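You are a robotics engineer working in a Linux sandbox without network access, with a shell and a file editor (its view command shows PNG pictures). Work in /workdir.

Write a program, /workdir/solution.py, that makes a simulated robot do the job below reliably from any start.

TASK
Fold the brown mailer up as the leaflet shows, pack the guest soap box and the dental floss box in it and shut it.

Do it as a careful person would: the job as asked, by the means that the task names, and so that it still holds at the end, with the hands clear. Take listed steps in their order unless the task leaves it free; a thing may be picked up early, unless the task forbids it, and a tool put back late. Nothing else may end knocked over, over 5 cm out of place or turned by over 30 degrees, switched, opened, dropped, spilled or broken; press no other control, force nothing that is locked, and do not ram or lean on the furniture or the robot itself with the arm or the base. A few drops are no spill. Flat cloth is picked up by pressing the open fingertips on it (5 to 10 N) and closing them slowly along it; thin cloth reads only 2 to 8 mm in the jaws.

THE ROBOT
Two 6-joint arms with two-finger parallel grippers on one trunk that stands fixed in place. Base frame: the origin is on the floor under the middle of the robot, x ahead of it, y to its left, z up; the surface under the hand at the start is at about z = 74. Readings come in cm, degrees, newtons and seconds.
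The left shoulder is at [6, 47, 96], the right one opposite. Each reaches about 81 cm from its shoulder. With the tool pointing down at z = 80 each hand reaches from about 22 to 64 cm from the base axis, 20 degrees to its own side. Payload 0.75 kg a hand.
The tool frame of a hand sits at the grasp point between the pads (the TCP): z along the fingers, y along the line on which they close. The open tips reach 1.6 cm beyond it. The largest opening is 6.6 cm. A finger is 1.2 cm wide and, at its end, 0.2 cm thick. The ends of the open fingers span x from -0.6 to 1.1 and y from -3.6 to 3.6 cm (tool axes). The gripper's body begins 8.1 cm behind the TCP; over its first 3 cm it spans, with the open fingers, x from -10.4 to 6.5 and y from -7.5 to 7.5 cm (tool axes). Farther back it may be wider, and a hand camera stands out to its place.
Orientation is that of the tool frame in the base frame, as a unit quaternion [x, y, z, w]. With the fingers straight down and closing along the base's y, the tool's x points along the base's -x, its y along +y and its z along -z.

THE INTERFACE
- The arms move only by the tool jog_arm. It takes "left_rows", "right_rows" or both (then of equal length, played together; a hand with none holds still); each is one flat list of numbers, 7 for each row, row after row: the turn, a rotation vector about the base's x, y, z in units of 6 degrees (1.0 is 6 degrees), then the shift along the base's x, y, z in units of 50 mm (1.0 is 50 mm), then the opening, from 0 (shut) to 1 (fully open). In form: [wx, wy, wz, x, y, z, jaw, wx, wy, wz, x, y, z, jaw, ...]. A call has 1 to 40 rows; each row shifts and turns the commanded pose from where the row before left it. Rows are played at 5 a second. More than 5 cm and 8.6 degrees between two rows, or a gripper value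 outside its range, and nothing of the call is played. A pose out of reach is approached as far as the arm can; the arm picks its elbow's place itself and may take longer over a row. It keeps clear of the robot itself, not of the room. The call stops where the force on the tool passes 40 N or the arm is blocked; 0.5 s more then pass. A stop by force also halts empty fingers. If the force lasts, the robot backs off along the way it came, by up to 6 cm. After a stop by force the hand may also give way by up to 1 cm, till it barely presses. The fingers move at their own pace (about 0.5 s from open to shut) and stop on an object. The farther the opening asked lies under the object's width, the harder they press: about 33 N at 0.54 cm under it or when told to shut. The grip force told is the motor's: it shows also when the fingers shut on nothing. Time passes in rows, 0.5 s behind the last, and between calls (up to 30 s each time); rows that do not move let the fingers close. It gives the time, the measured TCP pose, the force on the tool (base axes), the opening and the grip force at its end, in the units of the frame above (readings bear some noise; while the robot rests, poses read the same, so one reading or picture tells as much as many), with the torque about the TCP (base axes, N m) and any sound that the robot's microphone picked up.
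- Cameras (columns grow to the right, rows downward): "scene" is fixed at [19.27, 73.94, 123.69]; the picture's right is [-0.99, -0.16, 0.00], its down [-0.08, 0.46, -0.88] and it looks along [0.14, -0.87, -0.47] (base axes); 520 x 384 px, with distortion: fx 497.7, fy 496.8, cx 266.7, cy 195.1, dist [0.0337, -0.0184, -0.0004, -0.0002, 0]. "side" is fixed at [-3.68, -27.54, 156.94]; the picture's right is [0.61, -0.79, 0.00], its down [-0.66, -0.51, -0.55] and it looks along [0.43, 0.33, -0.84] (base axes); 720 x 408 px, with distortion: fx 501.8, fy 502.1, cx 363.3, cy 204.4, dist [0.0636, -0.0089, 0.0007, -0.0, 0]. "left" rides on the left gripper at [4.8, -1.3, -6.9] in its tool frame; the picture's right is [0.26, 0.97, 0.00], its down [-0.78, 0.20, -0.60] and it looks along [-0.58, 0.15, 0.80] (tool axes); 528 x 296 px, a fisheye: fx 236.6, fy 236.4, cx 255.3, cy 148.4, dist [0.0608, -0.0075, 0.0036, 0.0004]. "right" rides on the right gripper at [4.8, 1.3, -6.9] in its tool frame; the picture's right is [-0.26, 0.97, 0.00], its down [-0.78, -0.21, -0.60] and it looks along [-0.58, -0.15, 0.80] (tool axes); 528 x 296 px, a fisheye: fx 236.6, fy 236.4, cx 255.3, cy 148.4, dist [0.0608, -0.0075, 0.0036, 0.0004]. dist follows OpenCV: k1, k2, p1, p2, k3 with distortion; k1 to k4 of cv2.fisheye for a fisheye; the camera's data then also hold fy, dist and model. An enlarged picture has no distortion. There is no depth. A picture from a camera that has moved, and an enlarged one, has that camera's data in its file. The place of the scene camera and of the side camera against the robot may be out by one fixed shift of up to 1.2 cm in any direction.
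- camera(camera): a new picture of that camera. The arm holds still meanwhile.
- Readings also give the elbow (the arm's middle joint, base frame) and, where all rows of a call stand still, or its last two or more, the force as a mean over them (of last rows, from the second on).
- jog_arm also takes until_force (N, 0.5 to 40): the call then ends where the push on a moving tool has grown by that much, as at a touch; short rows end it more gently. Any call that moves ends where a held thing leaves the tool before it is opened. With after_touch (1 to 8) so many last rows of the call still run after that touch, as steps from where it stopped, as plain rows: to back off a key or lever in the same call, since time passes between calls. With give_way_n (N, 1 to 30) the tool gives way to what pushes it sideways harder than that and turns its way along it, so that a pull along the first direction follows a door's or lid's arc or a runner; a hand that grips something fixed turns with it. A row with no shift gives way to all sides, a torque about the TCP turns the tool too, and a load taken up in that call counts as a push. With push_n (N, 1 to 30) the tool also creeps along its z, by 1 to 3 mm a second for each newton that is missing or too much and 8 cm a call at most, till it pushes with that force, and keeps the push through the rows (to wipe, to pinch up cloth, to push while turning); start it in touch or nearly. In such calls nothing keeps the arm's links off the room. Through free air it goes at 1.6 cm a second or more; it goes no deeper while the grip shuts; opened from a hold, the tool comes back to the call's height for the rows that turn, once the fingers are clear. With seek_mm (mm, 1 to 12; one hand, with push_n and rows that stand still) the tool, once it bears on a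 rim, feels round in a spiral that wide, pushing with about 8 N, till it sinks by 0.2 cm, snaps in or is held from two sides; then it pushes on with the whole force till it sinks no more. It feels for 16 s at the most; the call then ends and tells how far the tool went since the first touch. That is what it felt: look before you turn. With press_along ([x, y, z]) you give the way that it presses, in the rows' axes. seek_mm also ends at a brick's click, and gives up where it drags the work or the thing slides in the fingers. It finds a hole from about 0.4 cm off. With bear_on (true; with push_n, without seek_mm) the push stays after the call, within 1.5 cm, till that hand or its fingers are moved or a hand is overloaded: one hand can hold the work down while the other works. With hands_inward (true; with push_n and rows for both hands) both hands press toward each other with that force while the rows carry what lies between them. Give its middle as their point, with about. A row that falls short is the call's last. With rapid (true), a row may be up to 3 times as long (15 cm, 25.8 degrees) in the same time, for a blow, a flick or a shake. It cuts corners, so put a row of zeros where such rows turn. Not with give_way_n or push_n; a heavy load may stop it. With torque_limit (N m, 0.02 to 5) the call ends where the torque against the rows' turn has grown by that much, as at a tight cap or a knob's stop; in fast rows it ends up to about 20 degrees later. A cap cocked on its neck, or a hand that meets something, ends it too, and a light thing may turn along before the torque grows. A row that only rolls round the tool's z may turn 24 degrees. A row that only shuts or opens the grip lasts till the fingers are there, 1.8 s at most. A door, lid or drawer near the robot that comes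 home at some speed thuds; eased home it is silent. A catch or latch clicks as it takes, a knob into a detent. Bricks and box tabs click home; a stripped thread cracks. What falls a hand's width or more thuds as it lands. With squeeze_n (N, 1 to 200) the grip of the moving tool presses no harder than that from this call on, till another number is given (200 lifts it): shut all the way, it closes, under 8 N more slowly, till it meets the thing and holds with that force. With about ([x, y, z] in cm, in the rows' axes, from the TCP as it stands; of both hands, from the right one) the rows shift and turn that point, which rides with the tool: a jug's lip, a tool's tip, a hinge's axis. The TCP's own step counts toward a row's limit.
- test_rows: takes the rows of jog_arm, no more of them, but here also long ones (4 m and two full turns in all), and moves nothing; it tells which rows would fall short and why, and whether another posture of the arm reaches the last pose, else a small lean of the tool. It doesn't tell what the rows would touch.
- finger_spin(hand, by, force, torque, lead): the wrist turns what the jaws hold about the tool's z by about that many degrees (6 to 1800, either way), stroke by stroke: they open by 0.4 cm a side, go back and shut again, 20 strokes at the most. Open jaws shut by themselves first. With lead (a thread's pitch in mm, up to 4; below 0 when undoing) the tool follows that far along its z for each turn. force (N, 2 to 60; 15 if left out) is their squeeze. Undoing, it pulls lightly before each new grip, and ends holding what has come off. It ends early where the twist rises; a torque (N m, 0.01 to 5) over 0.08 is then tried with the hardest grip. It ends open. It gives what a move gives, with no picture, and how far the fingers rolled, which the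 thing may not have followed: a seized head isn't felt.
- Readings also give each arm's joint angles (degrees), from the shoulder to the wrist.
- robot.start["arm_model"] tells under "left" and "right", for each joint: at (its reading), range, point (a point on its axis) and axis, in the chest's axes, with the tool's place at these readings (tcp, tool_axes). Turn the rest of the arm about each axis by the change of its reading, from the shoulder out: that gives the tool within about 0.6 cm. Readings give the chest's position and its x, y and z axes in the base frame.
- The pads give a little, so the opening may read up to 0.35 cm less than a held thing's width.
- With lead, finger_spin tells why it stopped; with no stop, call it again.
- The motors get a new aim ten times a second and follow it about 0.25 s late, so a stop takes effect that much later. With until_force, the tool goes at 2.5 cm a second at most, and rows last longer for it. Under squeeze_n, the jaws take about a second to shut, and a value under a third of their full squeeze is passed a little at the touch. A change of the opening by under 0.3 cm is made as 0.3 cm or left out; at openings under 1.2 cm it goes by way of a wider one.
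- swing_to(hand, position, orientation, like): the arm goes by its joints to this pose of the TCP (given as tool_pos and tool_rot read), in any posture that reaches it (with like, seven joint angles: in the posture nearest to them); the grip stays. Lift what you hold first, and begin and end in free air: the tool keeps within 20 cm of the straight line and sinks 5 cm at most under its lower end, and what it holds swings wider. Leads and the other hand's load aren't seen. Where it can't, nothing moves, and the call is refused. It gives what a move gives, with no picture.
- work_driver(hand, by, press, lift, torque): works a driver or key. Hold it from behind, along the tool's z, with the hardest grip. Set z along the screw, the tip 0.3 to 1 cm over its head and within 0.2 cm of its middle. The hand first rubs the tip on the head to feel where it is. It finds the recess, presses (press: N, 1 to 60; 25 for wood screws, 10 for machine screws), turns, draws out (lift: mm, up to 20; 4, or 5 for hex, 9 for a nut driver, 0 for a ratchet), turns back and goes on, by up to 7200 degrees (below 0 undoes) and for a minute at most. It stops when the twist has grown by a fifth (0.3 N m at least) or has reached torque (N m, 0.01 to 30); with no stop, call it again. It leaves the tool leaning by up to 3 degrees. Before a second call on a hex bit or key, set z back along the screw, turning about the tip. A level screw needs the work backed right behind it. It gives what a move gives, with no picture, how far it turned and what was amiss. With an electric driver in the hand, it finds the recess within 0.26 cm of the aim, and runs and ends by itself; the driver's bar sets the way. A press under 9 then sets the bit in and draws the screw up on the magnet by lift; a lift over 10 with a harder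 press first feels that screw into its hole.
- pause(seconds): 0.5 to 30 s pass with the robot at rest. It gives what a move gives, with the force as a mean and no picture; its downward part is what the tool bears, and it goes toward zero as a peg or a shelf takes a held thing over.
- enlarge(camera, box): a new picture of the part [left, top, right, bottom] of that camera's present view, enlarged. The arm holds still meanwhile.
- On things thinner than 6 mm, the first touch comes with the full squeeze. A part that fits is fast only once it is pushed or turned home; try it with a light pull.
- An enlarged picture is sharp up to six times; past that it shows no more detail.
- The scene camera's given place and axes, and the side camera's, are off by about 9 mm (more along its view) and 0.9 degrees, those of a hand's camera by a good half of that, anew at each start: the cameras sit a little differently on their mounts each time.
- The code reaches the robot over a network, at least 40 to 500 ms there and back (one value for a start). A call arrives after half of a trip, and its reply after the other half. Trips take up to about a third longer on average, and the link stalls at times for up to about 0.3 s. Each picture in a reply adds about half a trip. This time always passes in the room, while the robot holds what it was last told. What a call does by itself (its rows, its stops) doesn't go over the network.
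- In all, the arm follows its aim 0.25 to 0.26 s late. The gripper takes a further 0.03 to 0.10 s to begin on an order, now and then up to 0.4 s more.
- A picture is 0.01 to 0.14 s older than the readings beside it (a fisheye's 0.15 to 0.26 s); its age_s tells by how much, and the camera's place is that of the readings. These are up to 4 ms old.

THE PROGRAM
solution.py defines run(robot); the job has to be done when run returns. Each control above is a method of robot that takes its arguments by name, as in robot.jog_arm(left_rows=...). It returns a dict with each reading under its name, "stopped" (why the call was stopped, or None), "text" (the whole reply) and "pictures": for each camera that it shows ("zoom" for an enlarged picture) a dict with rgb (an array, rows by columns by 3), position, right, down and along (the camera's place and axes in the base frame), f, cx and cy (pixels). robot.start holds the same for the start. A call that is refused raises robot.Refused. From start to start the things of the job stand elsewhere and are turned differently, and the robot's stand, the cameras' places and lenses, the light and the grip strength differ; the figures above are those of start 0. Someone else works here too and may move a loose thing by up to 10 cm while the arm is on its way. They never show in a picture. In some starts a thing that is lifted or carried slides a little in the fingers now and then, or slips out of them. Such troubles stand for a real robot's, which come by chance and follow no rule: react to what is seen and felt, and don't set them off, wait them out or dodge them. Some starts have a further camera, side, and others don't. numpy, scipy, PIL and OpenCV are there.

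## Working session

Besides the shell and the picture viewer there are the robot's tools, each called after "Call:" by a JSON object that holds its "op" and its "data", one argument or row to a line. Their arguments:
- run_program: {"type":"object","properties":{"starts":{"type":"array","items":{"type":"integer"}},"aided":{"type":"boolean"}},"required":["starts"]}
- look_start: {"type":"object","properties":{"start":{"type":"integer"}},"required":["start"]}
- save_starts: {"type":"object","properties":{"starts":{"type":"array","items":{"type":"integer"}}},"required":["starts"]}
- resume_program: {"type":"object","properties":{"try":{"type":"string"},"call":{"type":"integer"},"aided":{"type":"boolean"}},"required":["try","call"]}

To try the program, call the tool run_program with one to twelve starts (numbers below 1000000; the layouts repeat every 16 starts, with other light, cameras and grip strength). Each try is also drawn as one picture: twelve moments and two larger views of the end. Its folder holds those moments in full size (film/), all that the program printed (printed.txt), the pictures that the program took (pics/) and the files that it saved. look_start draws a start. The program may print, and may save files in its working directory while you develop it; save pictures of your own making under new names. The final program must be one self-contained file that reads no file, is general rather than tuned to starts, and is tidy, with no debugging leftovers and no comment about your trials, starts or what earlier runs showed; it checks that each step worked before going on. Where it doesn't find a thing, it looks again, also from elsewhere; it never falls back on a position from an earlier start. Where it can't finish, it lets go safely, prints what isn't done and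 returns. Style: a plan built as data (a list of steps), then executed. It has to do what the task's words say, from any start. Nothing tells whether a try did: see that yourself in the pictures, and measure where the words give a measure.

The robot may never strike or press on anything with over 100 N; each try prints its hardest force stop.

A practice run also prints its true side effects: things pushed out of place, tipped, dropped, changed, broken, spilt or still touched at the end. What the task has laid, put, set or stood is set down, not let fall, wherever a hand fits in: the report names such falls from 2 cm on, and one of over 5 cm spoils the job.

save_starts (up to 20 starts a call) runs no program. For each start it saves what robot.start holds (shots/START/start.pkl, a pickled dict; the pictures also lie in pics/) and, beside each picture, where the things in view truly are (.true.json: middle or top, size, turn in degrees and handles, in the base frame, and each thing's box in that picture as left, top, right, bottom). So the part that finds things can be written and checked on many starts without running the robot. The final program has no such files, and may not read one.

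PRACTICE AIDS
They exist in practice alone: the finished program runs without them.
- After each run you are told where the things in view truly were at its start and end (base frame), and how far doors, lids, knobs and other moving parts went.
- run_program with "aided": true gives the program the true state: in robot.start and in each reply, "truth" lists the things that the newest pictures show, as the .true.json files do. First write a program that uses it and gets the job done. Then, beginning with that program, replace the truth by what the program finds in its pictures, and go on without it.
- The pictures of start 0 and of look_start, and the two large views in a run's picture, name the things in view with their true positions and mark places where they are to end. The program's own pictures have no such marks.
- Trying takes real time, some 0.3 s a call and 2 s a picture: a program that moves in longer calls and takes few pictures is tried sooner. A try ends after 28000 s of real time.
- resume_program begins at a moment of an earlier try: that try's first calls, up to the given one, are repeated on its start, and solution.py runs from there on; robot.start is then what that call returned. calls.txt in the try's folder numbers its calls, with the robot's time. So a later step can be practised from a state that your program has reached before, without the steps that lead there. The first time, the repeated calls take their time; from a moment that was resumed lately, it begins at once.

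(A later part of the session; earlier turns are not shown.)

```bash
cd /workdir && cat src/c_vision.py
```

```text
# ---------------------------------------------------------------- seeing

CALIBRATION_DOUBT = np.tile(np.r_[[1.5] * 6, [0.4] * 3, [0.5] * 3], 2)     # per hand: joints, camera place, turn
VIEW_DOUBT = np.r_[[0.06] * 3, [0.2] * 3]
CLEAR_SIGHT = vec(-0.38, 0.08, 0.92)                                       # tool axes: just past the fingertips


def depth_inside(outline, points):
    """How far points lie inside a convex outline (below 0 outside)."""
    sides = np.roll(outline, -1, 0) - outline
    normals = np.c_[sides[:, 1], -sides[:, 0]] / np.linalg.norm(sides, axis=1)[:, None]
    return ((outline * normals).sum(1) - points[..., :2] @ normals.T).min(-1)


def blank_edges(gap=0.5):
    """Points along the blank's cut edges: place, outward normal and panel number."""
    found = []
    for number, panel in enumerate(PANELS.values()):
        for a, b in zip(panel['outline'], np.roll(panel['outline'], -1, 0)):
            length, along = np.linalg.norm(b - a), unit(b - a)
            count, out = max(1, int((length - 0.2) / gap)), vec(along[1], -along[0])
            for k in range(count):
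                u, v = place = a + along * (length / 2 + (k - (count - 1) / 2) * gap)
                free = all(depth_inside(p['outline'], place + 0.05 * out) < 0 for p in PANELS.values())
                tab, notch = abs(u) < 1.2 and abs(v) > 20, u < -10 and abs(v) < 1.4
                if free and not tab and not notch:
                    found.append((u, v, *out, number))
    for s in (1, -1):
        found += [(u, s * v, 0, s * out, 0) for u in (-0.6, -0.2, 0.2, 0.6) for v, out in ((8, 1), (8.44, -1))]
        found += [(out * 1.07, s * 8.22, -out, 0, 0) for out in (1, -1)]
    found = np.array(found)
    return np.c_[found[:, :2], np.full(len(found), CARD / 2)], np.c_[found[:, 2:4], 0 * found[:, 0]], \
        found[:, 4].astype(int)


def carried_by(crease, panel):
    return panel is not None and (panel == crease or carried_by(crease, PANELS[panel]['parent']))


EDGE_PLACE, EDGE_OUT, EDGE_PANEL = blank_edges()
EDGE_CARRIED = np.array([[carried_by(crease, panel) for crease in CREASES] for panel in PANELS])[EDGE_PANEL]


def sample(image, pixels):
    pixels = pixels.astype(np.float32).reshape(len(pixels), -1, 2)
    return cv2.remap(image, pixels[..., 0], pixels[..., 1], cv2.INTER_LINEAR, borderMode=cv2.BORDER_CONSTANT)


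def ramp(values, low, high):
    return np.clip((values - low) / (high - low), 0, 1)


class View:
    """A picture, where it was taken from, and what its colours say."""

    def __init__(self, picture, hand=None, reading=None):
        self.picture, self.hand, self.reading = picture, hand, reading
        self.place = vec(*picture['position'])
        left, _, right = np.linalg.svd(np.stack([picture[key] for key in ('right', 'down', 'along')], 1))
        self.axes = left @ right
        self.nudge = np.zeros(6)
        if hand:
            tcp, tool = forward(hand, reading)[:2]
            self.mount = ((self.place - tcp) @ tool, tool.T @ self.axes)
        red, green, blue = np.moveaxis(cv2.GaussianBlur(picture['rgb'].astype(np.float32), (0, 0), 0.8) + 4, 2, 0)
        self.warmth, self.yellowness, self.light = np.log(red / green), np.log(green / blue), np.log(red + 15)
        self.card = ramp(self.warmth, -0.08, 0.1) * ramp(self.warmth + self.yellowness, 0.22, 0.38) \
            * ramp(self.yellowness, 0.1, 0.2)
        self.table = (self.warmth < -0.05) & (self.yellowness > 0.07)
        grey = cv2.blur(np.abs(red - green) + np.abs(green - blue), (3, 3)) < 0.22 * green + 2
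        robot = cv2.morphologyEx((grey & (green < 95)).astype(np.uint8), cv2.MORPH_OPEN, np.ones((7, 7)))
        self.open = cv2.erode(1 - robot, np.ones((7, 7)), borderValue=0).astype(np.float32)

    def locate(self, calibration):
        """Places a hand's camera by the arm's joint offsets and the camera's own."""
        tcp, self.tool, self.joint_axes, self.joint_places = forward(self.hand, self.reading + calibration[:6])
        own = calibration[6:] + self.nudge
        self.place = tcp + self.tool @ (self.mount[0] + own[:3])
        self.axes = self.tool @ from_rotvec(own[3:]) @ self.mount[1]

    def project(self, points):
        picture = self.picture
        x, y, z = np.moveaxis((points - self.place) @ self.axes, -1, 0)
        if picture.get('model') == 'fisheye':
            radius = np.hypot(x, y) + 1e-9
            angle = np.arctan2(radius, z)
            scale = angle * np.polyval([*picture['dist'][::-1], 1], angle ** 2) / radius
        else:
            z = np.maximum(z, 0.01)
            k1, k2 = picture.get('dist', (0, 0))[:2]
            scale = np.polyval([k2, k1, 1], np.minimum((x * x + y * y) / z ** 2, 1.5)) / z
        return np.stack([picture['f'] * x * scale + picture['cx'],
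                         picture.get('fy', picture['f']) * y * scale + picture['cy']], -1)


class Edges:
    """The mailer's cut edges as one view should show them."""

    def __init__(self, view, frames):
        axes, shifts = (np.array(part) for part in zip(*frames.values()))
        own = axes[EDGE_PANEL]
        middle = np.einsum('nij,nj->ni', own, EDGE_PLACE) + shifts[EDGE_PANEL]
        out = np.einsum('nij,nj->ni', own, EDGE_OUT)
        face = own[:, :, 2] * np.sign(((view.place - middle) * own[:, :, 2]).sum(1))[:, None]
        points = middle + face * CARD / 2
        distance = np.linalg.norm(points - view.place, axis=1)
        rays = (points - view.place) / distance[:, None]
        hidden, backed = np.zeros((2, len(points)), bool)
        for number, panel in enumerate(PANELS.values()):
            eye, local = (view.place - shifts[number]) @ axes[number], rays @ axes[number]
            reach = (CARD / 2 - eye[2]) / (local[:, 2] + 1e-9)
            within = depth_inside(panel['outline'], eye + local * reach[:, None])
            met = (within > -0.25) & (reach > 0) & (EDGE_PANEL != number)
            hidden |= met & (reach < distance - 0.1)
            backed |= met
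        pixels = view.project(points)
        self.index = np.nonzero(~hidden & (sample(view.open, pixels)[:, 0] > 0.5) & ((rays * face).sum(1) < -0.12))[0]
        self.points, self.pixels, self.backed, out, face = (
            part[self.index] for part in (points, pixels, backed, out, face))
        slopes = np.stack([(view.project(self.points + 0.01 * e) - self.pixels) / 0.01 for e in np.eye(3)], -1)
        along = np.einsum('nij,nj->ni', slopes, np.cross(out, face))
        self.along = along / np.linalg.norm(along, axis=1)[:, None]
        across = self.along[:, ::-1] * (1, -1)
        self.across = across * np.sign(np.einsum('ni,nij,nj->n', across, slopes, out))[:, None]
        self.pull = np.einsum('ni,nij->nj', self.across, slopes)
        self.cut_shows = -(self.pull * face).sum(1) * CARD > 0.8
        self.view, self.frames = view, frames

    def strength(self, reach):
        """How much each place across each edge looks like that edge, in steps of a pixel."""
        steps = np.arange(-reach - 5, reach + 6)
        pixels = self.pixels[:, None] + self.across[:, None] * steps[None, :, None]
        light, card, free = (sum(sample(image, pixels + k * self.along[:, None]) for k in (-1.5, 0, 1.5)) / 3
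                             for image in (self.view.light, self.view.card, self.view.open))

        def at(values, offset):
            return values[:, 5 + offset:len(steps) - 5 + offset]

        darker = (at(light, -1) - at(light, 1)) / 0.25
        shade = np.where(self.cut_shows[:, None], np.maximum(darker, 0), np.abs(darker) * 0.7)
        colour = np.maximum(at(card, -1) - at(card, 1), 0) * 1.5
        outline = np.where(self.backed[:, None], 1, 1 - 0.75 * at(card, 5))
        return (shade + colour) * outline * at(card, -3) * np.minimum(at(free, -2), at(free, 2))

    def misfit(self, doubt):
        """How many pixels farther out each edge is seen, looking as far as its doubt asks, and how clearly."""
        reach = int(min(2.5 * doubt.max(), 45)) + 2
        strength, steps = self.strength(reach), np.arange(-reach, reach + 1)
        before, here, after = strength[:, :-2], strength[:, 1:-1], strength[:, 2:]
        liking = np.tanh(here) * (here >= before) * (here > after) * (here > 0.35) \
            * np.exp(-0.5 * (steps[1:-1] / (1.5 * doubt[:, None])) ** 2)
        best = (np.arange(len(here)), liking.argmax(1))
        bend = np.minimum(before[best] - 2 * here[best] + after[best], -1e-6)
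        return steps[1:-1][best[1]] + 0.5 * (before[best] - after[best]) / bend * (liking[best] > 0), \
            np.tanh(here[best]) * (liking[best] > 0.05)

    def swing(self, axes, places):
        """Pixels that each edge moves outward per degree about each of some axes."""
        return np.radians(np.cross(self.points, self.pull) @ axes.T - self.pull @ np.cross(axes, places).T)

    def by_mailer(self):
        axes = np.array([UP] + [self.frames[name][0] @ PANELS[name]['axis'] for name in CREASES])
        places = np.array([own @ PANELS[name]['pivot'] + shift for name, (own, shift) in self.frames.items()])
        swing = self.swing(axes, places)
        return np.c_[self.pull[:, :2], swing[:, 0], swing[:, 1:] * EDGE_CARRIED[self.index]]

    def by_calibration(self):
        view = self.view
        return -np.c_[self.swing(view.joint_axes, view.joint_places), self.pull @ view.tool,
                      self.swing(view.tool.T, np.tile(view.place, (3, 1)))]


def hand_slice(hand, first=0):
    return slice(first, first + 12) if hand == 'left' else slice(first + 12, first + 24)


def fit_mailer(views, guess, doubt, calibration, calibration_doubt=1e-3):
    """Fits the mailer (and the calibration, if in doubt) to the edges in some views.

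    Returns the mailer, the calibration, and the share of the edges that are seen where they should be."""
    size = len(guess.state)
    prior = np.r_[guess.state, calibration, np.zeros(6 * len(views))]
    spread = np.r_[doubt, np.broadcast_to(calibration_doubt, 24), np.tile(VIEW_DOUBT, len(views))]
    values, mailer = prior.copy(), guess.copy()
    for width in (1, 1, 0.7, 0.5, 0.35, 0.25, 0.15, 0.08, 0.04, 0.02):
        normal, pull, agree = np.diag(spread ** -2.), (prior - values) / spread ** 2, []
        mailer.state = values[:size].copy()
        frames, seen = mailer.frames(), []
        for k, view in enumerate(views):
            own = slice(size + 24 + 6 * k, size + 30 + 6 * k)
            view.nudge = values[own].copy()
            view.locate(values[hand_slice(view.hand, size)])
            edges = Edges(view, frames)
            if len(edges.index):
                slopes = np.zeros((len(edges.index), len(values)))
                slopes[:, :size] = edges.by_mailer()
                slopes[:, hand_slice(view.hand, size)] = edges.by_calibration()
                slopes[:, own] = slopes[:, hand_slice(view.hand, size)][:, 6:]
                leeway = np.minimum(width * np.linalg.norm(slopes * spread, axis=1), 18) + 1
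                seen.append((slopes, leeway, *edges.misfit(leeway)))
        if not seen:
            return guess, calibration, 0.0
        slopes, leeway, misfit, clear = map(np.concatenate, zip(*seen))
        step = np.zeros(len(values))
        for scale in (2, 1.2, 0.8, 0.8):
            weights = clear / (0.4 * leeway + 0.6) ** 2 / (1 + ((misfit - slopes @ step) / (scale * leeway)) ** 2) ** 2
            step = np.linalg.solve(normal + slopes.T @ (slopes * weights[:, None]), pull + slopes.T @ (weights * misfit))
        values += step
    mailer.state = values[:size].copy()
    return mailer, values[size:size + 24], np.mean((clear > 0) & (np.abs(misfit) < 1.5))


def table_grid(gap):
    """Points on the table's top in front of the robot, as rows of equal x."""
    x, y = np.meshgrid(np.arange(0, 95, gap), np.arange(-70, 70, gap), indexing='ij')
    return np.stack([x, y, np.full(x.shape, TABLE + CARD)], -1)


def search_blank(views):
    """The place of the flat blank that best explains where the views show card, and how well (up to 1)."""
    grid = table_grid(1.0)
    votes = np.array([[sample(image, view.project(grid)) for image in ((2 * view.card - 1) * view.open, view.open)]
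                      for view in views]).sum(0)
    evidence = cv2.copyMakeBorder(votes[0] / np.maximum(votes[1], 1), 32, 32, 32, 32, cv2.BORDER_CONSTANT)
    best = (-1, None)
    for heading in range(-180, 180, 4):
        shape = np.zeros((65, 65), np.float32)
        for panel in PANELS.values():
            outline = panel['outline'] @ rot_z(heading)[:2, :2].T + 32
            cv2.fillConvexPoly(shape, np.round(outline[:, ::-1] * 16).astype(np.int32), 1, shift=4)
        pattern = 2 * shape - cv2.dilate(shape, np.ones((7, 7)))
        _, score, _, (column, row) = cv2.minMaxLoc(cv2.matchTemplate(evidence, pattern, cv2.TM_CCORR))
        if score / np.abs(pattern).sum() > best[0]:
            best = (score / np.abs(pattern).sum(), Mailer(*grid[row, column, :2], heading))
    return best[::-1]


def doubts(place=0.5, heading=2.0, creases=2.0, special=None):
    doubt = np.r_[place, place, heading, np.full(len(CREASES), creases)]
    for crease, degrees in (special or {}).items():
        doubt[3 + CREASES.index(crease)] = degrees
    return doubt


class Eyes:
    """The hand cameras, and what has been learnt about them and the arms."""

    def __init__(self, robot, arms):
        self.robot, self.arms = robot, arms
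        self.calibration = np.zeros(24)

    def view(self, hand):
        view = View(self.robot.camera(camera=hand)['pictures'][hand], hand, self.arms[hand].reading)
        view.locate(self.calibration[hand_slice(hand)])
        return view

    def calibrate(self, views, guess):
        mailer, self.calibration, share = fit_mailer(views, guess, doubts(1.5, 4, 0.01), np.zeros(24), CALIBRATION_DOUBT)
        for hand in SIDE:
            self.arms[hand].correct(self.calibration[hand_slice(hand)][:6])
        return mailer, share

    def track(self, views, guess):
        return fit_mailer(views, guess, doubts(0.6, 3, 5), self.calibration)[0]
```

```bash
cd /workdir && cat exp/real.py tools/mk.py sim/dev.py
```

```text
# ======== practice harness
import pickle,base64,time,traceback
np.set_printoptions(precision=2,suppress=True,linewidth=200)
_log=open('log.txt','w')
def log(*a): print(*a,file=_log,flush=True)
def ab(n): return ''.join(w[0] for w in n.split()) if ' ' in n else n
def short(t,ref=None,lim=2.5): return 'M %.1f %.1f %.1f | '%tuple(t[:3])+' '.join('%s=%.0f'%(ab(n),a) for i,(n,a) in enumerate(zip(CREASES,t[3:])) if abs(a-(0 if ref is None else ref[3+i]))>lim)
NAMES={'back wall':'back','front wall':'front','lid':'lid','tuck flap':'tuck',**{f'{s} {a}':f'{s} {b}' for s in SIDE for a,b in(('outer wall','outer'),('wall top','top'),('inner wall','inner'),('back ear','back ear'),('front ear','front ear'),('lid wing','wing'))}}
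class Spy:
    def __init__(s,robot): s.robot=robot; s.n=0; s.start=robot.start; s.Refused=robot.Refused; s.true=Mailer(0,0,0); s.things={}; s.scene=robot.start.get('pictures',{}).get('scene'); s.t=0; s.fresh=set(); s.note(robot.start); s.shown=s.true.state*0
    def note(s,r):
        t=r.get('truth') or []; s.t=r.get('clock',s.t)
        for x in (t['things'] if isinstance(t,dict) else t):
            n=x['name'].replace('brown mailer ',''); s.things[n]=x
            if n=='brown mailer': s.true.state[:3]=(*x['centre'][:2],wrap(x['yaw']+90))
            if n in NAMES and 'now' in x: s.true[NAMES[n]]=x['now']; s.fresh.add(NAMES[n])
    def __getattr__(s,name):
        def f(**k):
            r=getattr(s.robot,name)(**k); s.n+=1; s.note(r)
            if r.get('stopped'): log('   STOP call',s.n,r['stopped'])
            if name not in('camera','enlarge'):
                for l in r['text'].split('\n'):
                    if l and not l.startswith(('left_','right_','left j','right j','chest','clock','stop')): log('   TXT call',s.n,l[:200])
            return r
        return f
    def zoom(s,P,half):
        p=s.scene; H,W=p['rgb'].shape[:2]; u,v=View(p).project(P); k=half*p['f']/np.linalg.norm(P-p['position'])
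        a=min(k*W/H,W/2); k=a*H/W; u=np.clip(u,a,W-a); v=np.clip(v,k,H-k)
        return s.enlarge(camera='scene',box=[int(u-a),int(v-k),int(u+a),int(v+k)])
    def peek(s,tag,wide=True):
        if not s.things: return
        if wide: s.fresh=set(); s.zoom(s.true.at(0,0,7),14)
        if 'left front ear' not in s.fresh and 40<s.true['front'] and s.true['left inner']<60: s.zoom(s.true.point('left front ear',-9,9),1.5)
        if not {'lid','tuck','left wing'}<=s.fresh and s.true['back']>40: s.zoom(s.true.point('lid',20,7),2.5)
        m=s.things['brown mailer']
        log('  ',tag,'c%d'%s.n,short(s.true.state,s.shown),'tilt %s'%m['tilt'] if m['tilt'] else ''); s.shown=np.where(np.abs(s.true.state-s.shown)>2.5,s.true.state,s.shown)
def run(robot):
    spy=Spy(robot); job=Job(spy); eyes=job.eyes; record=[]; step=[0]
    if STATE:
        A,J,E,S=pickle.loads(base64.b64decode(STATE))
        for h in SIDE: vars(job.arms[h]).update(A[h]); job.arms[h].read(robot.start); job.arms[h].aim=Aim(**A[h]['aim'])
        vars(job).update(J); vars(eyes).update(E); vars(spy).update(S)
        job.mailer=Mailer(0,0,0); job.mailer.state=job._m; spy.true.state=spy._t; spy.scene['rgb']=np.zeros(spy._shape,np.uint8); spy.camera(camera='scene')
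    def keep(kind,views,**k): record.append(dict(kind=kind,step=step[0],call=spy.n,views=[(v.picture,v.hand,v.reading) for v in views],true=spy.true.state.copy(),things=dict(spy.things),cal=eyes.calibration.copy(),**k))
    track0,cal0,wait0=eyes.track,eyes.calibrate,job.arms.wait
    def track(views,guess,*a,**k):
        t=time.time(); m=track0(views,guess,*a,**k); t=time.time()-t; spy.peek('look',False); spy.fresh=set(); keep('track',views,guess=guess.state.copy(),args=(a,k),got=m.state.copy())
        log('      err' if spy.things else '      saw',short(m.state-spy.true.state,lim=5))
        if USE_TRUTH and spy.things:
            far=np.abs(m.state-spy.true.state)>np.r_[1,1,3,[0]*len(CREASES)]; far[:3]=far[:3].any(); m.state=np.where(far,spy.true.state,m.state)
        return m
    def calibrate(views,guess,*a,**k):
        out=cal0(views,guess,*a,**k); keep('cal',views,guess=guess.state.copy()); log('   cal',guess.state[:3],out[0].state[:3],spy.true.state[:3],out[1:]); log(eyes.calibration.reshape(2,12)); return out
    stroke0=job.arms.stroke
    def stroke(paths,**k):
        stroke0(paths,**k)
        if VERBOSE and any(w in PLAN[step[0]][0] for w in VERBOSE):
            for h in paths: a=job.arms[h]; log('     ',h[0],'aim',job.mailer.local(a.aim.point),'d',job.mailer.local(a.pose(a.aim.finger).point)-job.mailer.local(a.aim.point),'F',a.force.round(),a.width)
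    job.arms.stroke=stroke
    def wait(t):
        wait0(t)
        if t>=1: spy.peek('wait')
    eyes.track,eyes.calibrate,job.arms.wait=track,calibrate,wait
    try:
        for i in range(FIRST,LAST+1):
            st=PLAN[i]; step[0]=i; log(i,st,'t=%.0f call %d'%(spy.t,spy.n))
            getattr(job,st[0])(*st[1:]); wait0(0.5)
            pickle.dump(({h:vars(a)|{'aim':vars(a.aim)} for h,a in job.arms.arms.items()},{k:v for k,v in vars(job).items() if k not in('arms','eyes','mailer')}|{'_m':job.mailer.state},{k:v for k,v in vars(eyes).items() if k not in('robot','arms','track','calibrate')},dict(n=spy.n,scene={**spy.scene,'rgb':None},_shape=spy.scene['rgb'].shape,_t=spy.true.state)),open('state%d.pkl'%(i+1),'wb'))
        spy.peek('end')
    except Exception: log(*[l for l in traceback.format_exc().split('\n') if '^^' not in l and '~~' not in l][-4:],sep='\n')
    pickle.dump(record,open('views.pkl','wb'))
# mk.py FIRST LAST [run-folder to resume from] [truth=0]
import sys,base64,pickle,glob
a=[x for x in sys.argv[1:] if '=' not in x]; kw=dict(x.split('=') for x in sys.argv[1:] if '=' in x)
src=''.join(open(f).read() for f in sorted(glob.glob('/workdir/src/[a-d]_*.py'))); state=''
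if len(a)>2:
    d=glob.glob(f'/workdir/runs/{a[2]}*')[0]; b=open(f'{d}/state{a[0]}.pkl','rb').read(); state=base64.b64encode(b).decode(); print('resume',d.split('/')[-1],'call',pickle.loads(b)[3]['n'])
extra=open(kw['extra']).read() if 'extra' in kw else ''
open('/workdir/solution.py','w').write(src+f'\nVERBOSE={[w for w in kw.get("v","").split(",") if w]}\nFIRST,LAST,USE_TRUTH,STATE={a[0]},{a[1]},{kw.get("truth",1)},{state!r}\n'+open('/workdir/exp/real.py').read()+extra)
# dev.py FROM TO [seed=..] [film=n] [view=az,el;az,el] [t=a,b] [half=..] [at=u,v,z] [P overrides]
import sys,os,pickle
sys.path.insert(0,'/workdir/sim')
from lsim import *
np.set_printoptions(precision=1,suppress=True,linewidth=200)
for f in('b_motion','c_vision','d_steps'): exec(compile(open(f'/workdir/src/{f}.py').read(),f'/workdir/src/{f}.py','exec'))
class Eyes:
    def __init__(s,robot,arms): s.sim=robot
    def view(s,h): return None
    def track(s,m=None,*a,**k):
        m=Mailer(0,0,0); m.state=s.sim.truth()+s.sim.rng.normal(0,1,3+len(CREASES))*np.r_[.08,.08,.3,[1.5]*len(CREASES)]*s.sim.noise; return m
    def item(s,n): t=s.sim.item(n); return t[[0,1,3]]+s.sim.rng.normal(0,1,3)*(.1,.1,1.5)*s.sim.noise
Job.survey=lambda s:setattr(s,'mailer',s.eyes.track())
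def short(t): return 'M %.1f %.1f %.0f | '%tuple(t[:3])+' '.join('%s=%.0f'%(''.join(w[0] for w in n.split()) if ' ' in n else n,a) for n,a in zip(CREASES,t[3:]) if abs(a)>2.5)
def state(job): return pickle.dumps(({h:vars(a) for h,a in job.arms.arms.items()},{k:v for k,v in vars(job).items() if k not in('arms','eyes')}))
def restore(job,z):
    A,J=pickle.loads(z)
    for h in SIDE: vars(job.arms[h]).update(A[h])
    vars(job).update(J)
def go(a,b,seed=0,noise=1,save=True,quiet=False,layout=-1,**kw):
    sim=Sim(layout,seed,noise,**kw); job=Job(sim)
    if a>0: z=pickle.load(open(f'/workdir/sim/snap{a}.pkl','rb')); sim.load(z[0]); restore(job,z[1])
    for i in range(a,b+1):
        st=PLAN[i]; sim.tag='%d'%i; n0=len(sim.film)
        try: getattr(job,st[0])(*st[1:])
        except Failed as e: print('FAILED',repr(e))
        if not quiet:
            print(i,st,'t=%.0f'%sim.d.time,short(sim.truth()))
            if len(sim.film)>n0:
                T=np.degrees([f[2][sim.ha] for f in sim.film[n0:]]); print('     max',short(np.r_[0,0,0,T.max(0)*(T.max(0)>T[-1]+8)])[13:],end=' |')
            print('    ','; '.join('%s/%s %.0fN@%.0f'%(k[1],k[2],v[1],v[0]) for k,v in sim.events.items() if k[0]==sim.tag).replace('left','L').replace('right','R').replace('_finger','f'))
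        if save: pickle.dump((sim.save(),state(job)),open(f'/workdir/sim/snap{i+1}.pkl','wb'))
    return sim,job
def film(sim,n,views,t=None,half=17,at=(0,0,6),cols=6,W=230,H=200):
    F=[f for f in sim.film if t is None or t[0]<=f[0]<=t[1]]; a=sim.m.joint('m').qposadr[0]
    Q=np.array([f[2] for f in F]); e=np.cumsum(np.r_[0,np.abs(np.diff(Q[:,sim.ha],axis=0)).max(1).clip(0,0.1)+0.1*np.abs(np.diff(Q[:,:16],axis=0)).max(1)+1e-5])
    cells=[]
    for k in np.searchsorted(e,np.linspace(e[-1]/n/2,e[-1],n)):
        f=F[min(k,len(F)-1)]; im=np.vstack([sim.render(f[2],np.r_[f[2][a:a+2]*100,74]+at,az,el,half,W,H) for az,el in views]); cv2.putText(im,'%s %.1f'%(f[1],f[0]),(3,12),0,0.4,(200,0,0),1); im[:,-1]=255; im[-2:]=255; cells.append(im)
    while len(cells)%cols: cells.append(cells[0]*0)
    cv2.imwrite('/workdir/view/a.png',np.vstack([np.hstack(cells[i:i+cols]) for i in range(0,len(cells),cols)])[...,::-1])
def trace(sim,h,t0,t1,every=1):
    d=mujoco.MjData(sim.m); last=None
    for t,tag,q in [f for f in sim.film if t0<=f[0]<=t1][::every]:
        if last is not None and np.abs(q-last).max()<2e-3: continue
        last=q; d.qpos[:]=q; mujoco.mj_kinematics(sim.m,d); b=d.body('bottom'); B=b.xmat.reshape(3,3); yaw=np.degrees(np.arctan2(B[1,0],B[0,0]))
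        T=[((d.body(h+'_finger%d'%i).xpos*100+d.body(h+'_hand').xmat.reshape(3,3)@TIP-np.r_[b.xpos[:2]*100,74])@rot_z(yaw)) for i in(0,1)]
        print('%.1f'%t,*['(%.2f %.2f %.2f)'%tuple(x) for x in T[:1+(np.linalg.norm(T[0]-T[1])>.2)]],short(np.r_[b.xpos[:2]*100,yaw,np.degrees(q[sim.ha])*(np.abs(q[sim.ha]-sim.film[0][2][sim.ha])>.05)]),'tilt %.0f'%np.degrees(np.arccos(min(1,B[2,2]))) if B[2,2]<.9995 else '')
if __name__=='__main__':
    kw={k:eval(v) for k,v in(x.split('=') for x in sys.argv[3:])}; fk={k:kw.pop(k) for k in('t','half','at','cols','W','H') if k in kw}; n=kw.pop('film',0); views=np.reshape(kw.pop('view',(200,30)),(-1,2)); seeds=kw.pop('seeds',None); tr=kw.pop('tr',None)
    a,b=int(sys.argv[1]),int(sys.argv[2])
    if seeds:
        from multiprocessing import Pool
        def one(sd):
            sim,job=go(a,b,seed=sd,save=False,quiet=True,**kw); bad=[k for k,v in sim.events.items() if 'STOP' in k or 'LIMIT' in k[2] or (not any('finger' in x for x in k) and v[1]>3)]
            return '%d k%.2f f%.2f c%.2f t%.2f '%(sd,*[sim.P[k] for k in('k','mu_f','mu_c','mu_t')])+short(sim.truth())+' '+' '.join('/'.join(k)[:30] for k in bad)
        for r in Pool(2).imap(one,range(1,seeds+1)): print(r)
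    else:
        sim,job=go(a,b,save=kw.pop('save','seed' not in kw),**kw)
        if tr: trace(sim,['right','left'][tr[0]],*tr[1:])
        if n: film(sim,n,views,**fk)
```

View /workdir/start0/pics/000_side.png

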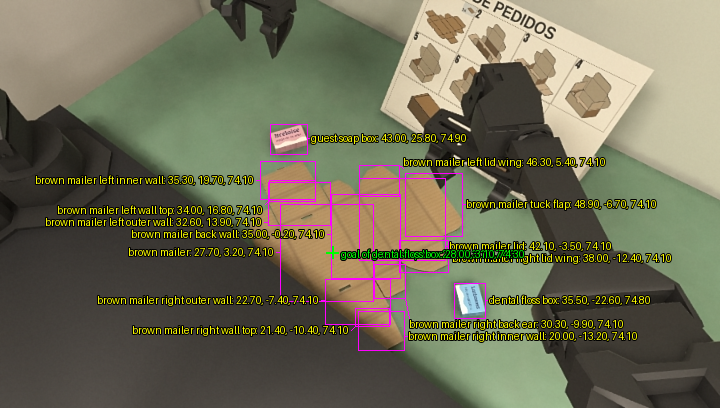

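```bash
cd /workdir && cat sim/lsim.py; python3 tools/mk.py 0 3 v=flick
```

```text
# local replica of the robot + mailer, for prototyping only
import numpy as np, mujoco, cv2, pickle, sys
from scipy.spatial import ConvexHull
exec(open('/workdir/src/a_model.py').read())
LAY={0:(27.7,3.2,-115,43,25.8,35.5,-22.6),1:(32.8,1,-114,45.9,35.8,29.4,-27.3),2:(34.9,-9.3,-129,39.8,27.1,32.8,-36.1),3:(43.6,0.8,-157,67.2,34.4,26.8,-20),4:(28,-10.1,-110,40.8,23.8,49.5,-33.3),5:(33.5,3.7,-78,43.1,23.4,38.7,-28.7),6:(32.1,-5,-96,46.5,18.6,26.6,-31.5),7:(30.2,-1.9,-87,42.1,24.3,35.5,-29.1),8:(33.1,7.1,-77,53.9,39,34.6,-19.8),9:(34.1,-5.6,-97,51.6,15.1,39.5,-30.1),10:(32.9,-10.9,-54,41.5,24.1,32.9,-35.7),11:(34.4,-5.4,-62,41.8,21.6,37.5,-50.4),12:(34.1,-6.1,-87,43.4,26.5,46.2,-27),13:(37.3,-2.1,-58,39.4,23.9,35.4,-27),14:(36.5,-8.7,-126,43.9,28.7,46.5,-39.4),15:(37.5,-8,-113,44.5,18,40.9,-38.6),
 -1:(33,0,-90,46,38,44,-38)}
def S(v,k=0.01): return ' '.join('%.6g'%(x*k) for x in np.ravel(v))
class Refused(Exception): pass
class Sim:
    Refused=Refused
    def __init__(s,layout=-1,seed=0,noise=1.0,**kw):
        rng=s.rng=np.random.default_rng(seed); s.noise=noise; U=lambda a,b:(a+b)/2+(rng.uniform(a,b)-(a+b)/2)*(noise>0)
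        P=s.P=dict(k=U(0.45,0.8),mu_f=U(0.8,1.1),mu_c=U(0.35,0.6),mu_t=U(0.4,0.7),set0=0.49,set1=0.6,dens=U(0.04,0.06),sag=U(0.175,0.215)); P.update(kw)
        L=LAY[layout]; meshes=[]; s.shapes={}
        def geom(V,col,extra=''):
            n='g%d'%len(meshes); V=np.asarray(V,float); meshes.append(''); s.shapes[n]=(V,col)
            lo,hi=V.min(0),V.max(0)
            if len(V)==8 and np.all((np.abs(V-lo)<1e-9)|(np.abs(V-hi)<1e-9)): return f'<geom name="{n}" type="box" pos="{S((lo+hi)/2)}" size="{S((hi-lo)/2)}" {extra}/>'
            meshes[-1]=f'<mesh name="{n}" vertex="{S(V)}"/>'
            return f'<geom name="{n}" type="mesh" mesh="{n}" {extra}/>'
        arms='';act='';eq='';ex=''
        s.K=np.array([200,270,210,60,110,30.]); FR=np.array([0.25,2.0,1.55,0.1,0.2,0.06]); s.play=np.array([0.03,0.34,0.05,0.12,0.1,0.1])*U(0.7,1.3)
        for h,sg in SIDE.items():
            z=-sg; fr=FR*U(0.85,1.15); D=s.K*0.07; A=[0.3,0.4,0.3,0.05,0.08,0.02]; col=(60,60,64) if sg>0 else (75,60,60)
            J=lambda i,ax:f'<joint name="{h}{i}" axis="{ax}" frictionloss="{fr[i]}" damping="{D[i]}" armature="{A[i]}" solimpfriction="0.999 0.9999 0.001" solreffriction="0.004 1"/>'
            ct=f'contype="{2 if sg>0 else 4}" conaffinity="{5 if sg>0 else 3}" priority="2"'; c2=ct+' friction="0.6"'
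            I=lambda m,p:f'<inertial pos="{S(p)}" mass="{m}" diaginertia="{m*.003} {m*.003} {m*.003}"/>'
            e=rot_y(ELBOW_BEND)[:,2]*UPPER_ARM; parts=hand_parts(h,0)
            fing=''.join(f'<body name="{h}_finger{i}" gravcomp="1">{I(0.05,(0,0,-5))}<joint name="{h}f{i}" type="slide" axis="0 {d} 0" range="-0.001 0.033" damping="150" armature="1"/>{geom(parts[i],col,ct+" condim=%r friction=%r"%("4","%g 0.003"%P["mu_f"]))}</body>' for i,d in((0,1),(1,-1)))
            arms+=f'''<body name="{h}_waist" pos="{S(shoulder(h))}" gravcomp="1">{I(.5,(0,0,0))}{J(0,f"0 0 {z}")}<body name="{h}_upper" gravcomp="1">{I(.8,e*.6)}{J(1,"0 1 0")}{geom(np.vstack([corners((-2,2),(-3,3),(0,)),corners((-2,2),(-3,3),(0,))+e]),col,c2)}
<body name="{h}_fore" pos="{S(e)}" gravcomp="1">{I(.4,(0,0,12))}{J(2,"0 1 0")}{geom(corners((-2,2),(-2.5,2.5),(0,20)),col,c2)}<body name="{h}_roll" pos="0 0 0.30" gravcomp="1">{I(.3,(0,0,-4))}{J(3,f"0 0 {z}")}{geom(corners((-2,2),(-3.5,3.5),(-10,1.5)),col,c2)}
<body name="{h}_wrist" gravcomp="1">{I(.2,(0,0,4))}{J(4,"0 1 0")}{geom(corners((-3.7,1.7),(-2.5,2.5),(0,3)),col,c2)}<body name="{h}_hand" pos="0 0 {WRIST_TO_TCP/100}" gravcomp="1">{I(.5,(0,0,-11))}{J(5,f"0 0 {z}")}{"".join(geom(p,col,c2) for p in parts[2:])}{fing}</body></body></body></body></body></body>'''
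            act+=''.join(f'<position joint="{h}{i}" kp="{s.K[i]}"/>' for i in range(6))+f'<position joint="{h}f0" kp="24000" forcerange="-66 66"/>'
            eq+=f'<joint joint1="{h}f0" joint2="{h}f1" solref="0.004 1" solimp="0.99 0.999 0.001"/>'
        cc=f'density="{P["dens"]/CARD*1000}" friction="{P["mu_c"]}"'
        def slab(poly,col=(190,150,100)): return geom([(u,v,z) for u,v in poly for z in(0,CARD)],col,cc)
        rect=lambda a,b,c,d:[(a,c),(b,c),(b,d),(a,d)]
        def body(n):
            p=PANELS[n]; kids=''.join(body(k) for k in PANELS if PANELS[k]['parent']==n)
            if n=='bottom':
                g=slab(rect(-5.15,5.15,-8,8))+''.join(slab(rect(*r)) for t in(1,-1) for r in((-5.15,-1.07,t*8,t*8.82),(1.07,5.15,t*8,t*8.82),(-1.07,1.07,t*8.44,t*8.82)))
                return f'<body name="bottom" pos="{S((L[0],L[1],74.001))}" euler="0 0 {np.radians(L[2]+90)}"><joint name="m" type="free" armature="0.00002"/>{g}{kids}</body>'
            o=p['outline']; on=np.abs((o-p['pivot'][:2])@np.array([-p['axis'][1],p['axis'][0]]))<1e-6; ln=np.ptp(o[on]@p['axis'][:2]); k=P['k']*ln/100
            col=(205,140,90) if 'ear' in n else (200,170,90) if 'wing' in n or n=='tuck' else (175,150,115) if 'inner' in n else (190,150,100)
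            if n!='front': g=slab(o,col)
            if n=='front': g=slab(rect(-10.9,-5.15,1.15,8.49))+slab(rect(-10.9,-5.15,-1.15,-8.49))+slab(rect(-10.0,-5.15,-1.15,1.15))
            if 'inner' in n: t=np.sign(o[0,1]); g+=slab(rect(-.9,.9,t*20.85,t*21.15),col)
            return f'<body name="{n}"><joint name="{n}" pos="{S(p["pivot"])}" axis="{S(p["axis"],1)}" range="{np.radians(P.get("low",-30))} {np.radians(140)}" stiffness="{k}" damping="{k*0.03}" frictionloss="{k*0.023}" armature="0.00002" solimplimit="0.99 0.999 0.001" solreflimit="0.004 1" solimpfriction="0.99 0.999 0.001" solreffriction="0.004 1"/>{g}{kids}</body>'
        items=''
        for n,xy,sz,m,col in(('soap',L[3:5],(6.8,4.4,1.8),0.04,(235,150,180)),('floss',L[5:7],(5.2,4,1.7),0.018,(110,170,235))):
            items+=f'<body name="{n}" pos="{S((*xy,74+sz[2]/2))}" euler="0 0 {rng.uniform(-3,3)}"><freejoint name="{n}"/>{geom(corners(*[(-a/2,a/2) for a in sz]),col,"mass=%r friction=%r"%(str(m),"0.5"))}</body>'
        lx=P.get('leaf',L[0]+31)
        world=f'<geom name="table" type="plane" pos="0 0 0.74" size="2 2 .1" friction="{P["mu_t"]}" priority="1"/>'+geom(corners((20,85),(-60,60),(72,74)),(105,135,105),'contype="0" conaffinity="0"')
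        world+='<body name="platform">'+geom(corners((-10,17.5),(-60,60),(60,84)),(90,90,90),'contype="0" conaffinity="6"')+'</body><body name="leaflet">'+geom([(lx+a+(z-74)*0.45,y,z) for a in(0,.5) for y in(-21,21) for z in(74,101)],(230,230,220))+'</body>'
        mail=body('bottom')
        for h in SIDE: ex+=f'<exclude body1="{h} outer" body2="{h} inner"/>' if P.get('exc') else ''
        xml=f'''<mujoco><compiler angle="radian"/><option timestep="0.002" integrator="implicitfast" cone="elliptic" impratio="10"><flag multiccd="enable"/></option>
<default><geom solref="0.005 1" solimp="0.98 0.999 0.0005"/></default><asset>{"".join(meshes)}</asset><worldbody>{world}{arms}{mail}{items}</worldbody><contact>{ex}</contact><equality>{eq}</equality><actuator>{act}</actuator></mujoco>'''
        m=s.m=mujoco.MjModel.from_xml_string(xml); d=s.d=mujoco.MjData(m)
        s.qa={h:m.joint(h+'0').qposadr[0] for h in SIDE}; s.ca={'left':0,'right':7}; s.ha=np.array([m.joint(n).qposadr[0] for n in CREASES])
        s.off={h:rng.normal(0,1,6)*np.array([.08,.06,.08,.15,.15,.3])*noise for h in SIDE}
        s.st=dict(cmd={},q={},jaw={},lag={},back={},grip={},sq={},hist={})
        for h,p in(('left',(39.6,24.7,104)),('right',(39,-14.7,97.7))):
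            s.st['cmd'][h]=(np.array(p),rot_y(180)); q=inverse(h,*s.st['cmd'][h])[0][0]; s.st['q'][h]=q; s.st['jaw'][h]=1.; s.st['lag'][h]=q.copy(); s.st['back'][h]=q.copy(); s.st['grip'][h]=0.033; s.st['sq'][h]=33; s.st['hist'][h]=[np.r_[q,1]]*6
            d.qpos[s.qa[h]:s.qa[h]+8]=np.r_[np.radians(q+s.off[h]),.033,.033]
        s.film=[]; s.events={}; s.tag=''; s.maxF=0; s.calls=0; s.faces=None
        mujoco.mj_forward(m,d); s.wait(1); s.start=s.read()
    def save(s): return dict(st=pickle.dumps(s.st),qpos=s.d.qpos.copy(),qvel=s.d.qvel.copy(),spring=s.m.qpos_spring.copy(),t=s.d.time,ctrl=s.d.ctrl.copy())
    def load(s,z): s.st=pickle.loads(z['st']); s.d.qpos[:]=z['qpos']; s.d.qvel[:]=z['qvel']; s.m.qpos_spring[:]=z['spring']; s.d.time=z['t']; s.d.ctrl[:]=z['ctrl']; s.film=[]; mujoco.mj_forward(s.m,s.d)
    def sag(s,h):
        d=s.d; w=d.body(h+'_roll').xpos; t=d.body(h+'_hand').xipos; e=d.body(h+'_fore').xpos; o=shoulder(h)/100; a=unit((w-o)[:2])
        return np.r_[0,s.P['sag']*9.81*((0.82*(e-o)+0.45*(w-o)+0.8*(t-o))[:2]@a),0,0,0,0]
    def tick(s):
        st=s.st; d=s.d; m=s.m
        for h in SIDE:
            H=st['hist'][h]; H.append(np.r_[st['q'][h],st['jaw'][h]]); a=H.pop(0)
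            st['lag'][h]+=(a[:6]-st['lag'][h])*0.3; st['back'][h]=np.clip(st['back'][h],st['lag'][h]-s.play,st['lag'][h]+s.play)
            c=s.ca[h]; d.ctrl[c:c+6]=np.radians(st['back'][h]+s.off[h]+s.sag(h))
            st['grip'][h]+=np.clip(a[6]*0.033-(0.002 if a[6]<0.01 else 0)-st['grip'][h],-.0013,.0013); d.ctrl[c+6]=st['grip'][h]; m.actuator_forcerange[c+6]=(-2*min(33,st['sq'][h]),66)
        mujoco.mj_step(m,d,10)
        th=d.qpos[s.ha]; r=m.qpos_spring[s.ha]; r=np.maximum(r,s.P['set0']*th); m.qpos_spring[s.ha]=r+np.maximum(0,s.P['set1']*th-r)*0.02/3.5
        n=int(round(d.time/0.02))
        if n%10==0: s.film.append((d.time,s.tag,d.qpos.copy()))
        if n%5==0:
            f=np.zeros(6); B=m.geom_bodyid[d.contact.geom]
            for i in np.nonzero((B>2).any(1)&(B<19).any(1)&((B>2)&(B<19)).any(1))[0]:
                a,b=m.body(B[i,0]).name,m.body(B[i,1]).name; mujoco.mj_contactForce(m,d,i,f)
                k=(s.tag,)+tuple(sorted((a.rstrip('01'),b.rstrip('01')))); e=s.events.setdefault(k,[d.time,0]); e[1]=max(e[1],f[0])
    def wait(s,t):
        for _ in range(int(round(t/0.02))): s.tick()
    def joints(s,h): return np.degrees(s.d.qpos[s.qa[h]:s.qa[h]+6])-s.off[h]
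    def wrench(s,h):
        q=s.joints(h); p,R,ax,pt=forward(h,q); a=s.qa[h]; tau=-s.d.actuator_force[s.ca[h]:s.ca[h]+6]+s.m.dof_damping[a:a+6]*s.d.qvel[a:a+6]
        Jt=np.c_[np.cross(ax,(p-pt)/100),ax*0.1]; w=np.linalg.solve(Jt.T@Jt+1e-4*np.eye(6),Jt.T@tau); return w[:3],w[3:]*0.1
    def read(s,stopped=None):
        r=dict(clock=s.d.time,stopped=stopped,text='',pictures={})
        for h in SIDE:
            q=s.joints(h); p,R,_,_=forward(h,q); F,T=s.wrench(h); a=s.qa[h]
            r.update({h+'_tool_pos':p.round(2).tolist(),h+'_tool_rot':Rotation.from_matrix(R).as_quat().round(3).tolist(),h+'_wrist_force':(F+s.rng.normal(0,.4,3)).round(1).tolist(),h+'_wrist_torque':T.round(2).tolist(),h+'_grip_width':round(max(0,s.d.qpos[a+6:a+8].sum()*100),2),h+'_gripper_force':round(abs(s.d.actuator_force[s.ca[h]+6])/2,1),h+'_joint angles':np.insert(q,2,0).round(1).tolist()})
        return r
    def aim(s,h,p,R):
        sets,short=inverse(h,p,R); q0=s.st['q'][h]; q=min((q0+wrap(q-q0) for q in sets),key=lambda q:np.abs(q-q0).sum()); qc=np.clip(q,JOINT_LOW-3,JOINT_HIGH+3)
        if short>0.05 or np.abs(q-qc).max()>0.5: e=s.events.setdefault((s.tag,h,'LIMIT%d'%(np.abs(q-qc).argmax() if short<=0.05 else 9)),[s.d.time,0]); e[1]=max(e[1],short,np.abs(q-qc).max())
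        return qc
    def pause(s,seconds): s.wait(seconds+0.2); return s.read()
    def jog_arm(s,left_rows=None,right_rows=None,squeeze_n=None):
        rows={h:np.reshape(r,(-1,7)) for h,r in(('left',left_rows),('right',right_rows)) if r is not None}; s.calls+=1
        n={len(r) for r in rows.values()}; assert len(n)==1; n=n.pop(); assert 1<=n<=40
        for r in rows.values():
            if np.linalg.norm(r[:,:3],axis=1).max()*6>8.6 or np.linalg.norm(r[:,3:6],axis=1).max()>1 or r[:,6].min()<0 or r[:,6].max()>1: raise Refused('row too long')
        s.wait(0.1); st=s.st; stopped=None
        for h in rows:
            if squeeze_n: st['sq'][h]=squeeze_n
        for i in range(n):
            q0={h:st['q'][h].copy() for h in rows}; q1={}
            for h,r in rows.items():
                p,R=st['cmd'][h]; st['cmd'][h]=(p+r[i,3:6]*5,from_rotvec(r[i,:3]*6)@R); q1[h]=s.aim(h,st['cmd'][h][0]+s.rng.normal(0,.06,3)*s.noise,from_rotvec(s.rng.normal(0,.25,3)*s.noise)@st['cmd'][h][1]) if np.abs(r[i,:6]).max()>1e-3 else q0[h]; st['jaw'][h]=r[i,6]
            N=max(10,int(max(np.abs(q1[h]-q0[h]).max() for h in rows)/2.5))
            for k in range(N):
                for h in rows: st['q'][h]=q0[h]+(q1[h]-q0[h])*(k+1)/N
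                s.tick()
                if k%5==4:
                    for h in rows:
                        F=np.linalg.norm(s.wrench(h)[0]); s.maxF=max(s.maxF,F)
                        if F>40: stopped=f'stopped in row {i+1} ({h} hand): the force on the tool passed its limit'
                if stopped: break
            if stopped:
                s.events[(s.tag,'STOP',stopped[:32])]=[s.d.time,40]
                for h in SIDE: q=s.joints(h)-s.sag(h); st['q'][h]=q; st['cmd'][h]=forward(h,q)[:2]
                break
        s.wait(0.5); r=s.read(stopped); s.wait(0.1); return r
    def swing_to(s,hand,position,orientation,like=None):
        st=s.st; st['cmd'][hand]=(np.array(position),Rotation.from_quat(orientation).as_matrix()); q0=st['q'][hand].copy()
        if like is not None: st['q'][hand]=np.delete(like,2)
        q1=s.aim(hand,*st['cmd'][hand]); N=max(15,int(np.abs(q1-q0).max()))
        for k in range(N): st['q'][hand]=q0+(q1-q0)*(k+1)/N; s.tick()
        s.wait(0.7); return s.read()
    def truth(s):
        b=s.d.body('bottom'); R=b.xmat.reshape(3,3)
        return np.r_[b.xpos[:2]*100,np.degrees(np.arctan2(R[1,0],R[0,0])),np.degrees(s.d.qpos[s.ha])]
    def item(s,n):
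        b=s.d.body(n); R=b.xmat.reshape(3,3); return np.r_[b.xpos*100,np.degrees(np.arctan2(R[1,0],R[0,0])),np.degrees(np.arccos(min(1,R[2,2])))]
    def render(s,qpos,at,az,el,half,W=330,H=280):
        m=s.m
        if s.faces is None:
            s.faces=[]; s.d2=mujoco.MjData(m)
            for n,(V,col) in s.shapes.items():
                E=np.unique(ConvexHull(V).equations.round(4),axis=0); fs=[]
                for e in E:
                    i=np.nonzero(np.abs(V@e[:3]+e[3])<0.02)[0]; fs.append((e[:3],i))
                s.faces.append((m.geom(n).bodyid[0],V,np.array(col),fs))
        d=s.d2; d.qpos[:]=qpos; mujoco.mj_kinematics(m,d)
        f=-vec(cos(az)*cos(el),sin(az)*cos(el),sin(el)); r=vec(-sin(az),cos(az),0); C=np.stack([r,np.cross(f,r),f],1); k=W/2/half
        W2,H2,k=W*2,H*2,k*2; im=np.full((H2,W2,3),235,np.uint8); Z=np.full((H2,W2),1e9,np.float32)
        for b,V,col,fs in s.faces:
            if b in(1,2) and (f[0]>0.3 if b==1 else f[0]<-0.3): continue
            R=d.xmat[b].reshape(3,3); X=((V@R.T+d.xpos[b]*100)-at)@C*k+(W2/2,H2/2,0)
            for n,i in fs:
                nw=R@n; n=nw@C
                if n[2]>-1e-3: continue
                x=X[i]; lo=np.maximum(np.floor(x[:,:2].min(0)),0).astype(int); hi=np.minimum(np.ceil(x[:,:2].max(0))+1,(W2,H2)).astype(int)
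                if (hi<=lo).any(): continue
                M=np.zeros((hi[1]-lo[1],hi[0]-lo[0]),np.uint8); poly=cv2.convexHull(((x[:,:2]-lo)*8).round().astype(np.int32)); cv2.fillConvexPoly(M,poly,1,shift=3); cv2.polylines(M,[poly],True,2,1,shift=3)
                z=np.clip(x[0,2]-(n[0]*(np.arange(lo[0],hi[0],dtype=np.float32)-x[0,0])[None]+n[1]*(np.arange(lo[1],hi[1],dtype=np.float32)-x[0,1])[:,None])/n[2],x[:,2].min(),x[:,2].max())
                Zs=Z[lo[1]:hi[1],lo[0]:hi[0]]; w=(M>0)&(z<Zs); Zs[w]=z[w]; c=np.minimum(255,col*(0.75+0.25*nw@vec(.3,.45,.84)-0.25*n[2])); I=im[lo[1]:hi[1],lo[0]:hi[0]]; I[w]=c; I[w&(M==2)]=c*0.45
        return cv2.resize(im,(W,H),interpolation=cv2.INTER_AREA)
if __name__=='__main__':
    import time
    s=Sim(); t=time.time(); s.wait(5); print(time.time()-t,s.d.ncon,s.start,[s.m.body(i).name for i in range(s.m.nbody)])
    t=time.time(); im=s.render(s.d.qpos,vec(35,0,80),200,30,45,800,500); print(time.time()-t); cv2.imwrite('/workdir/view/a.png',im[...,::-1])
```

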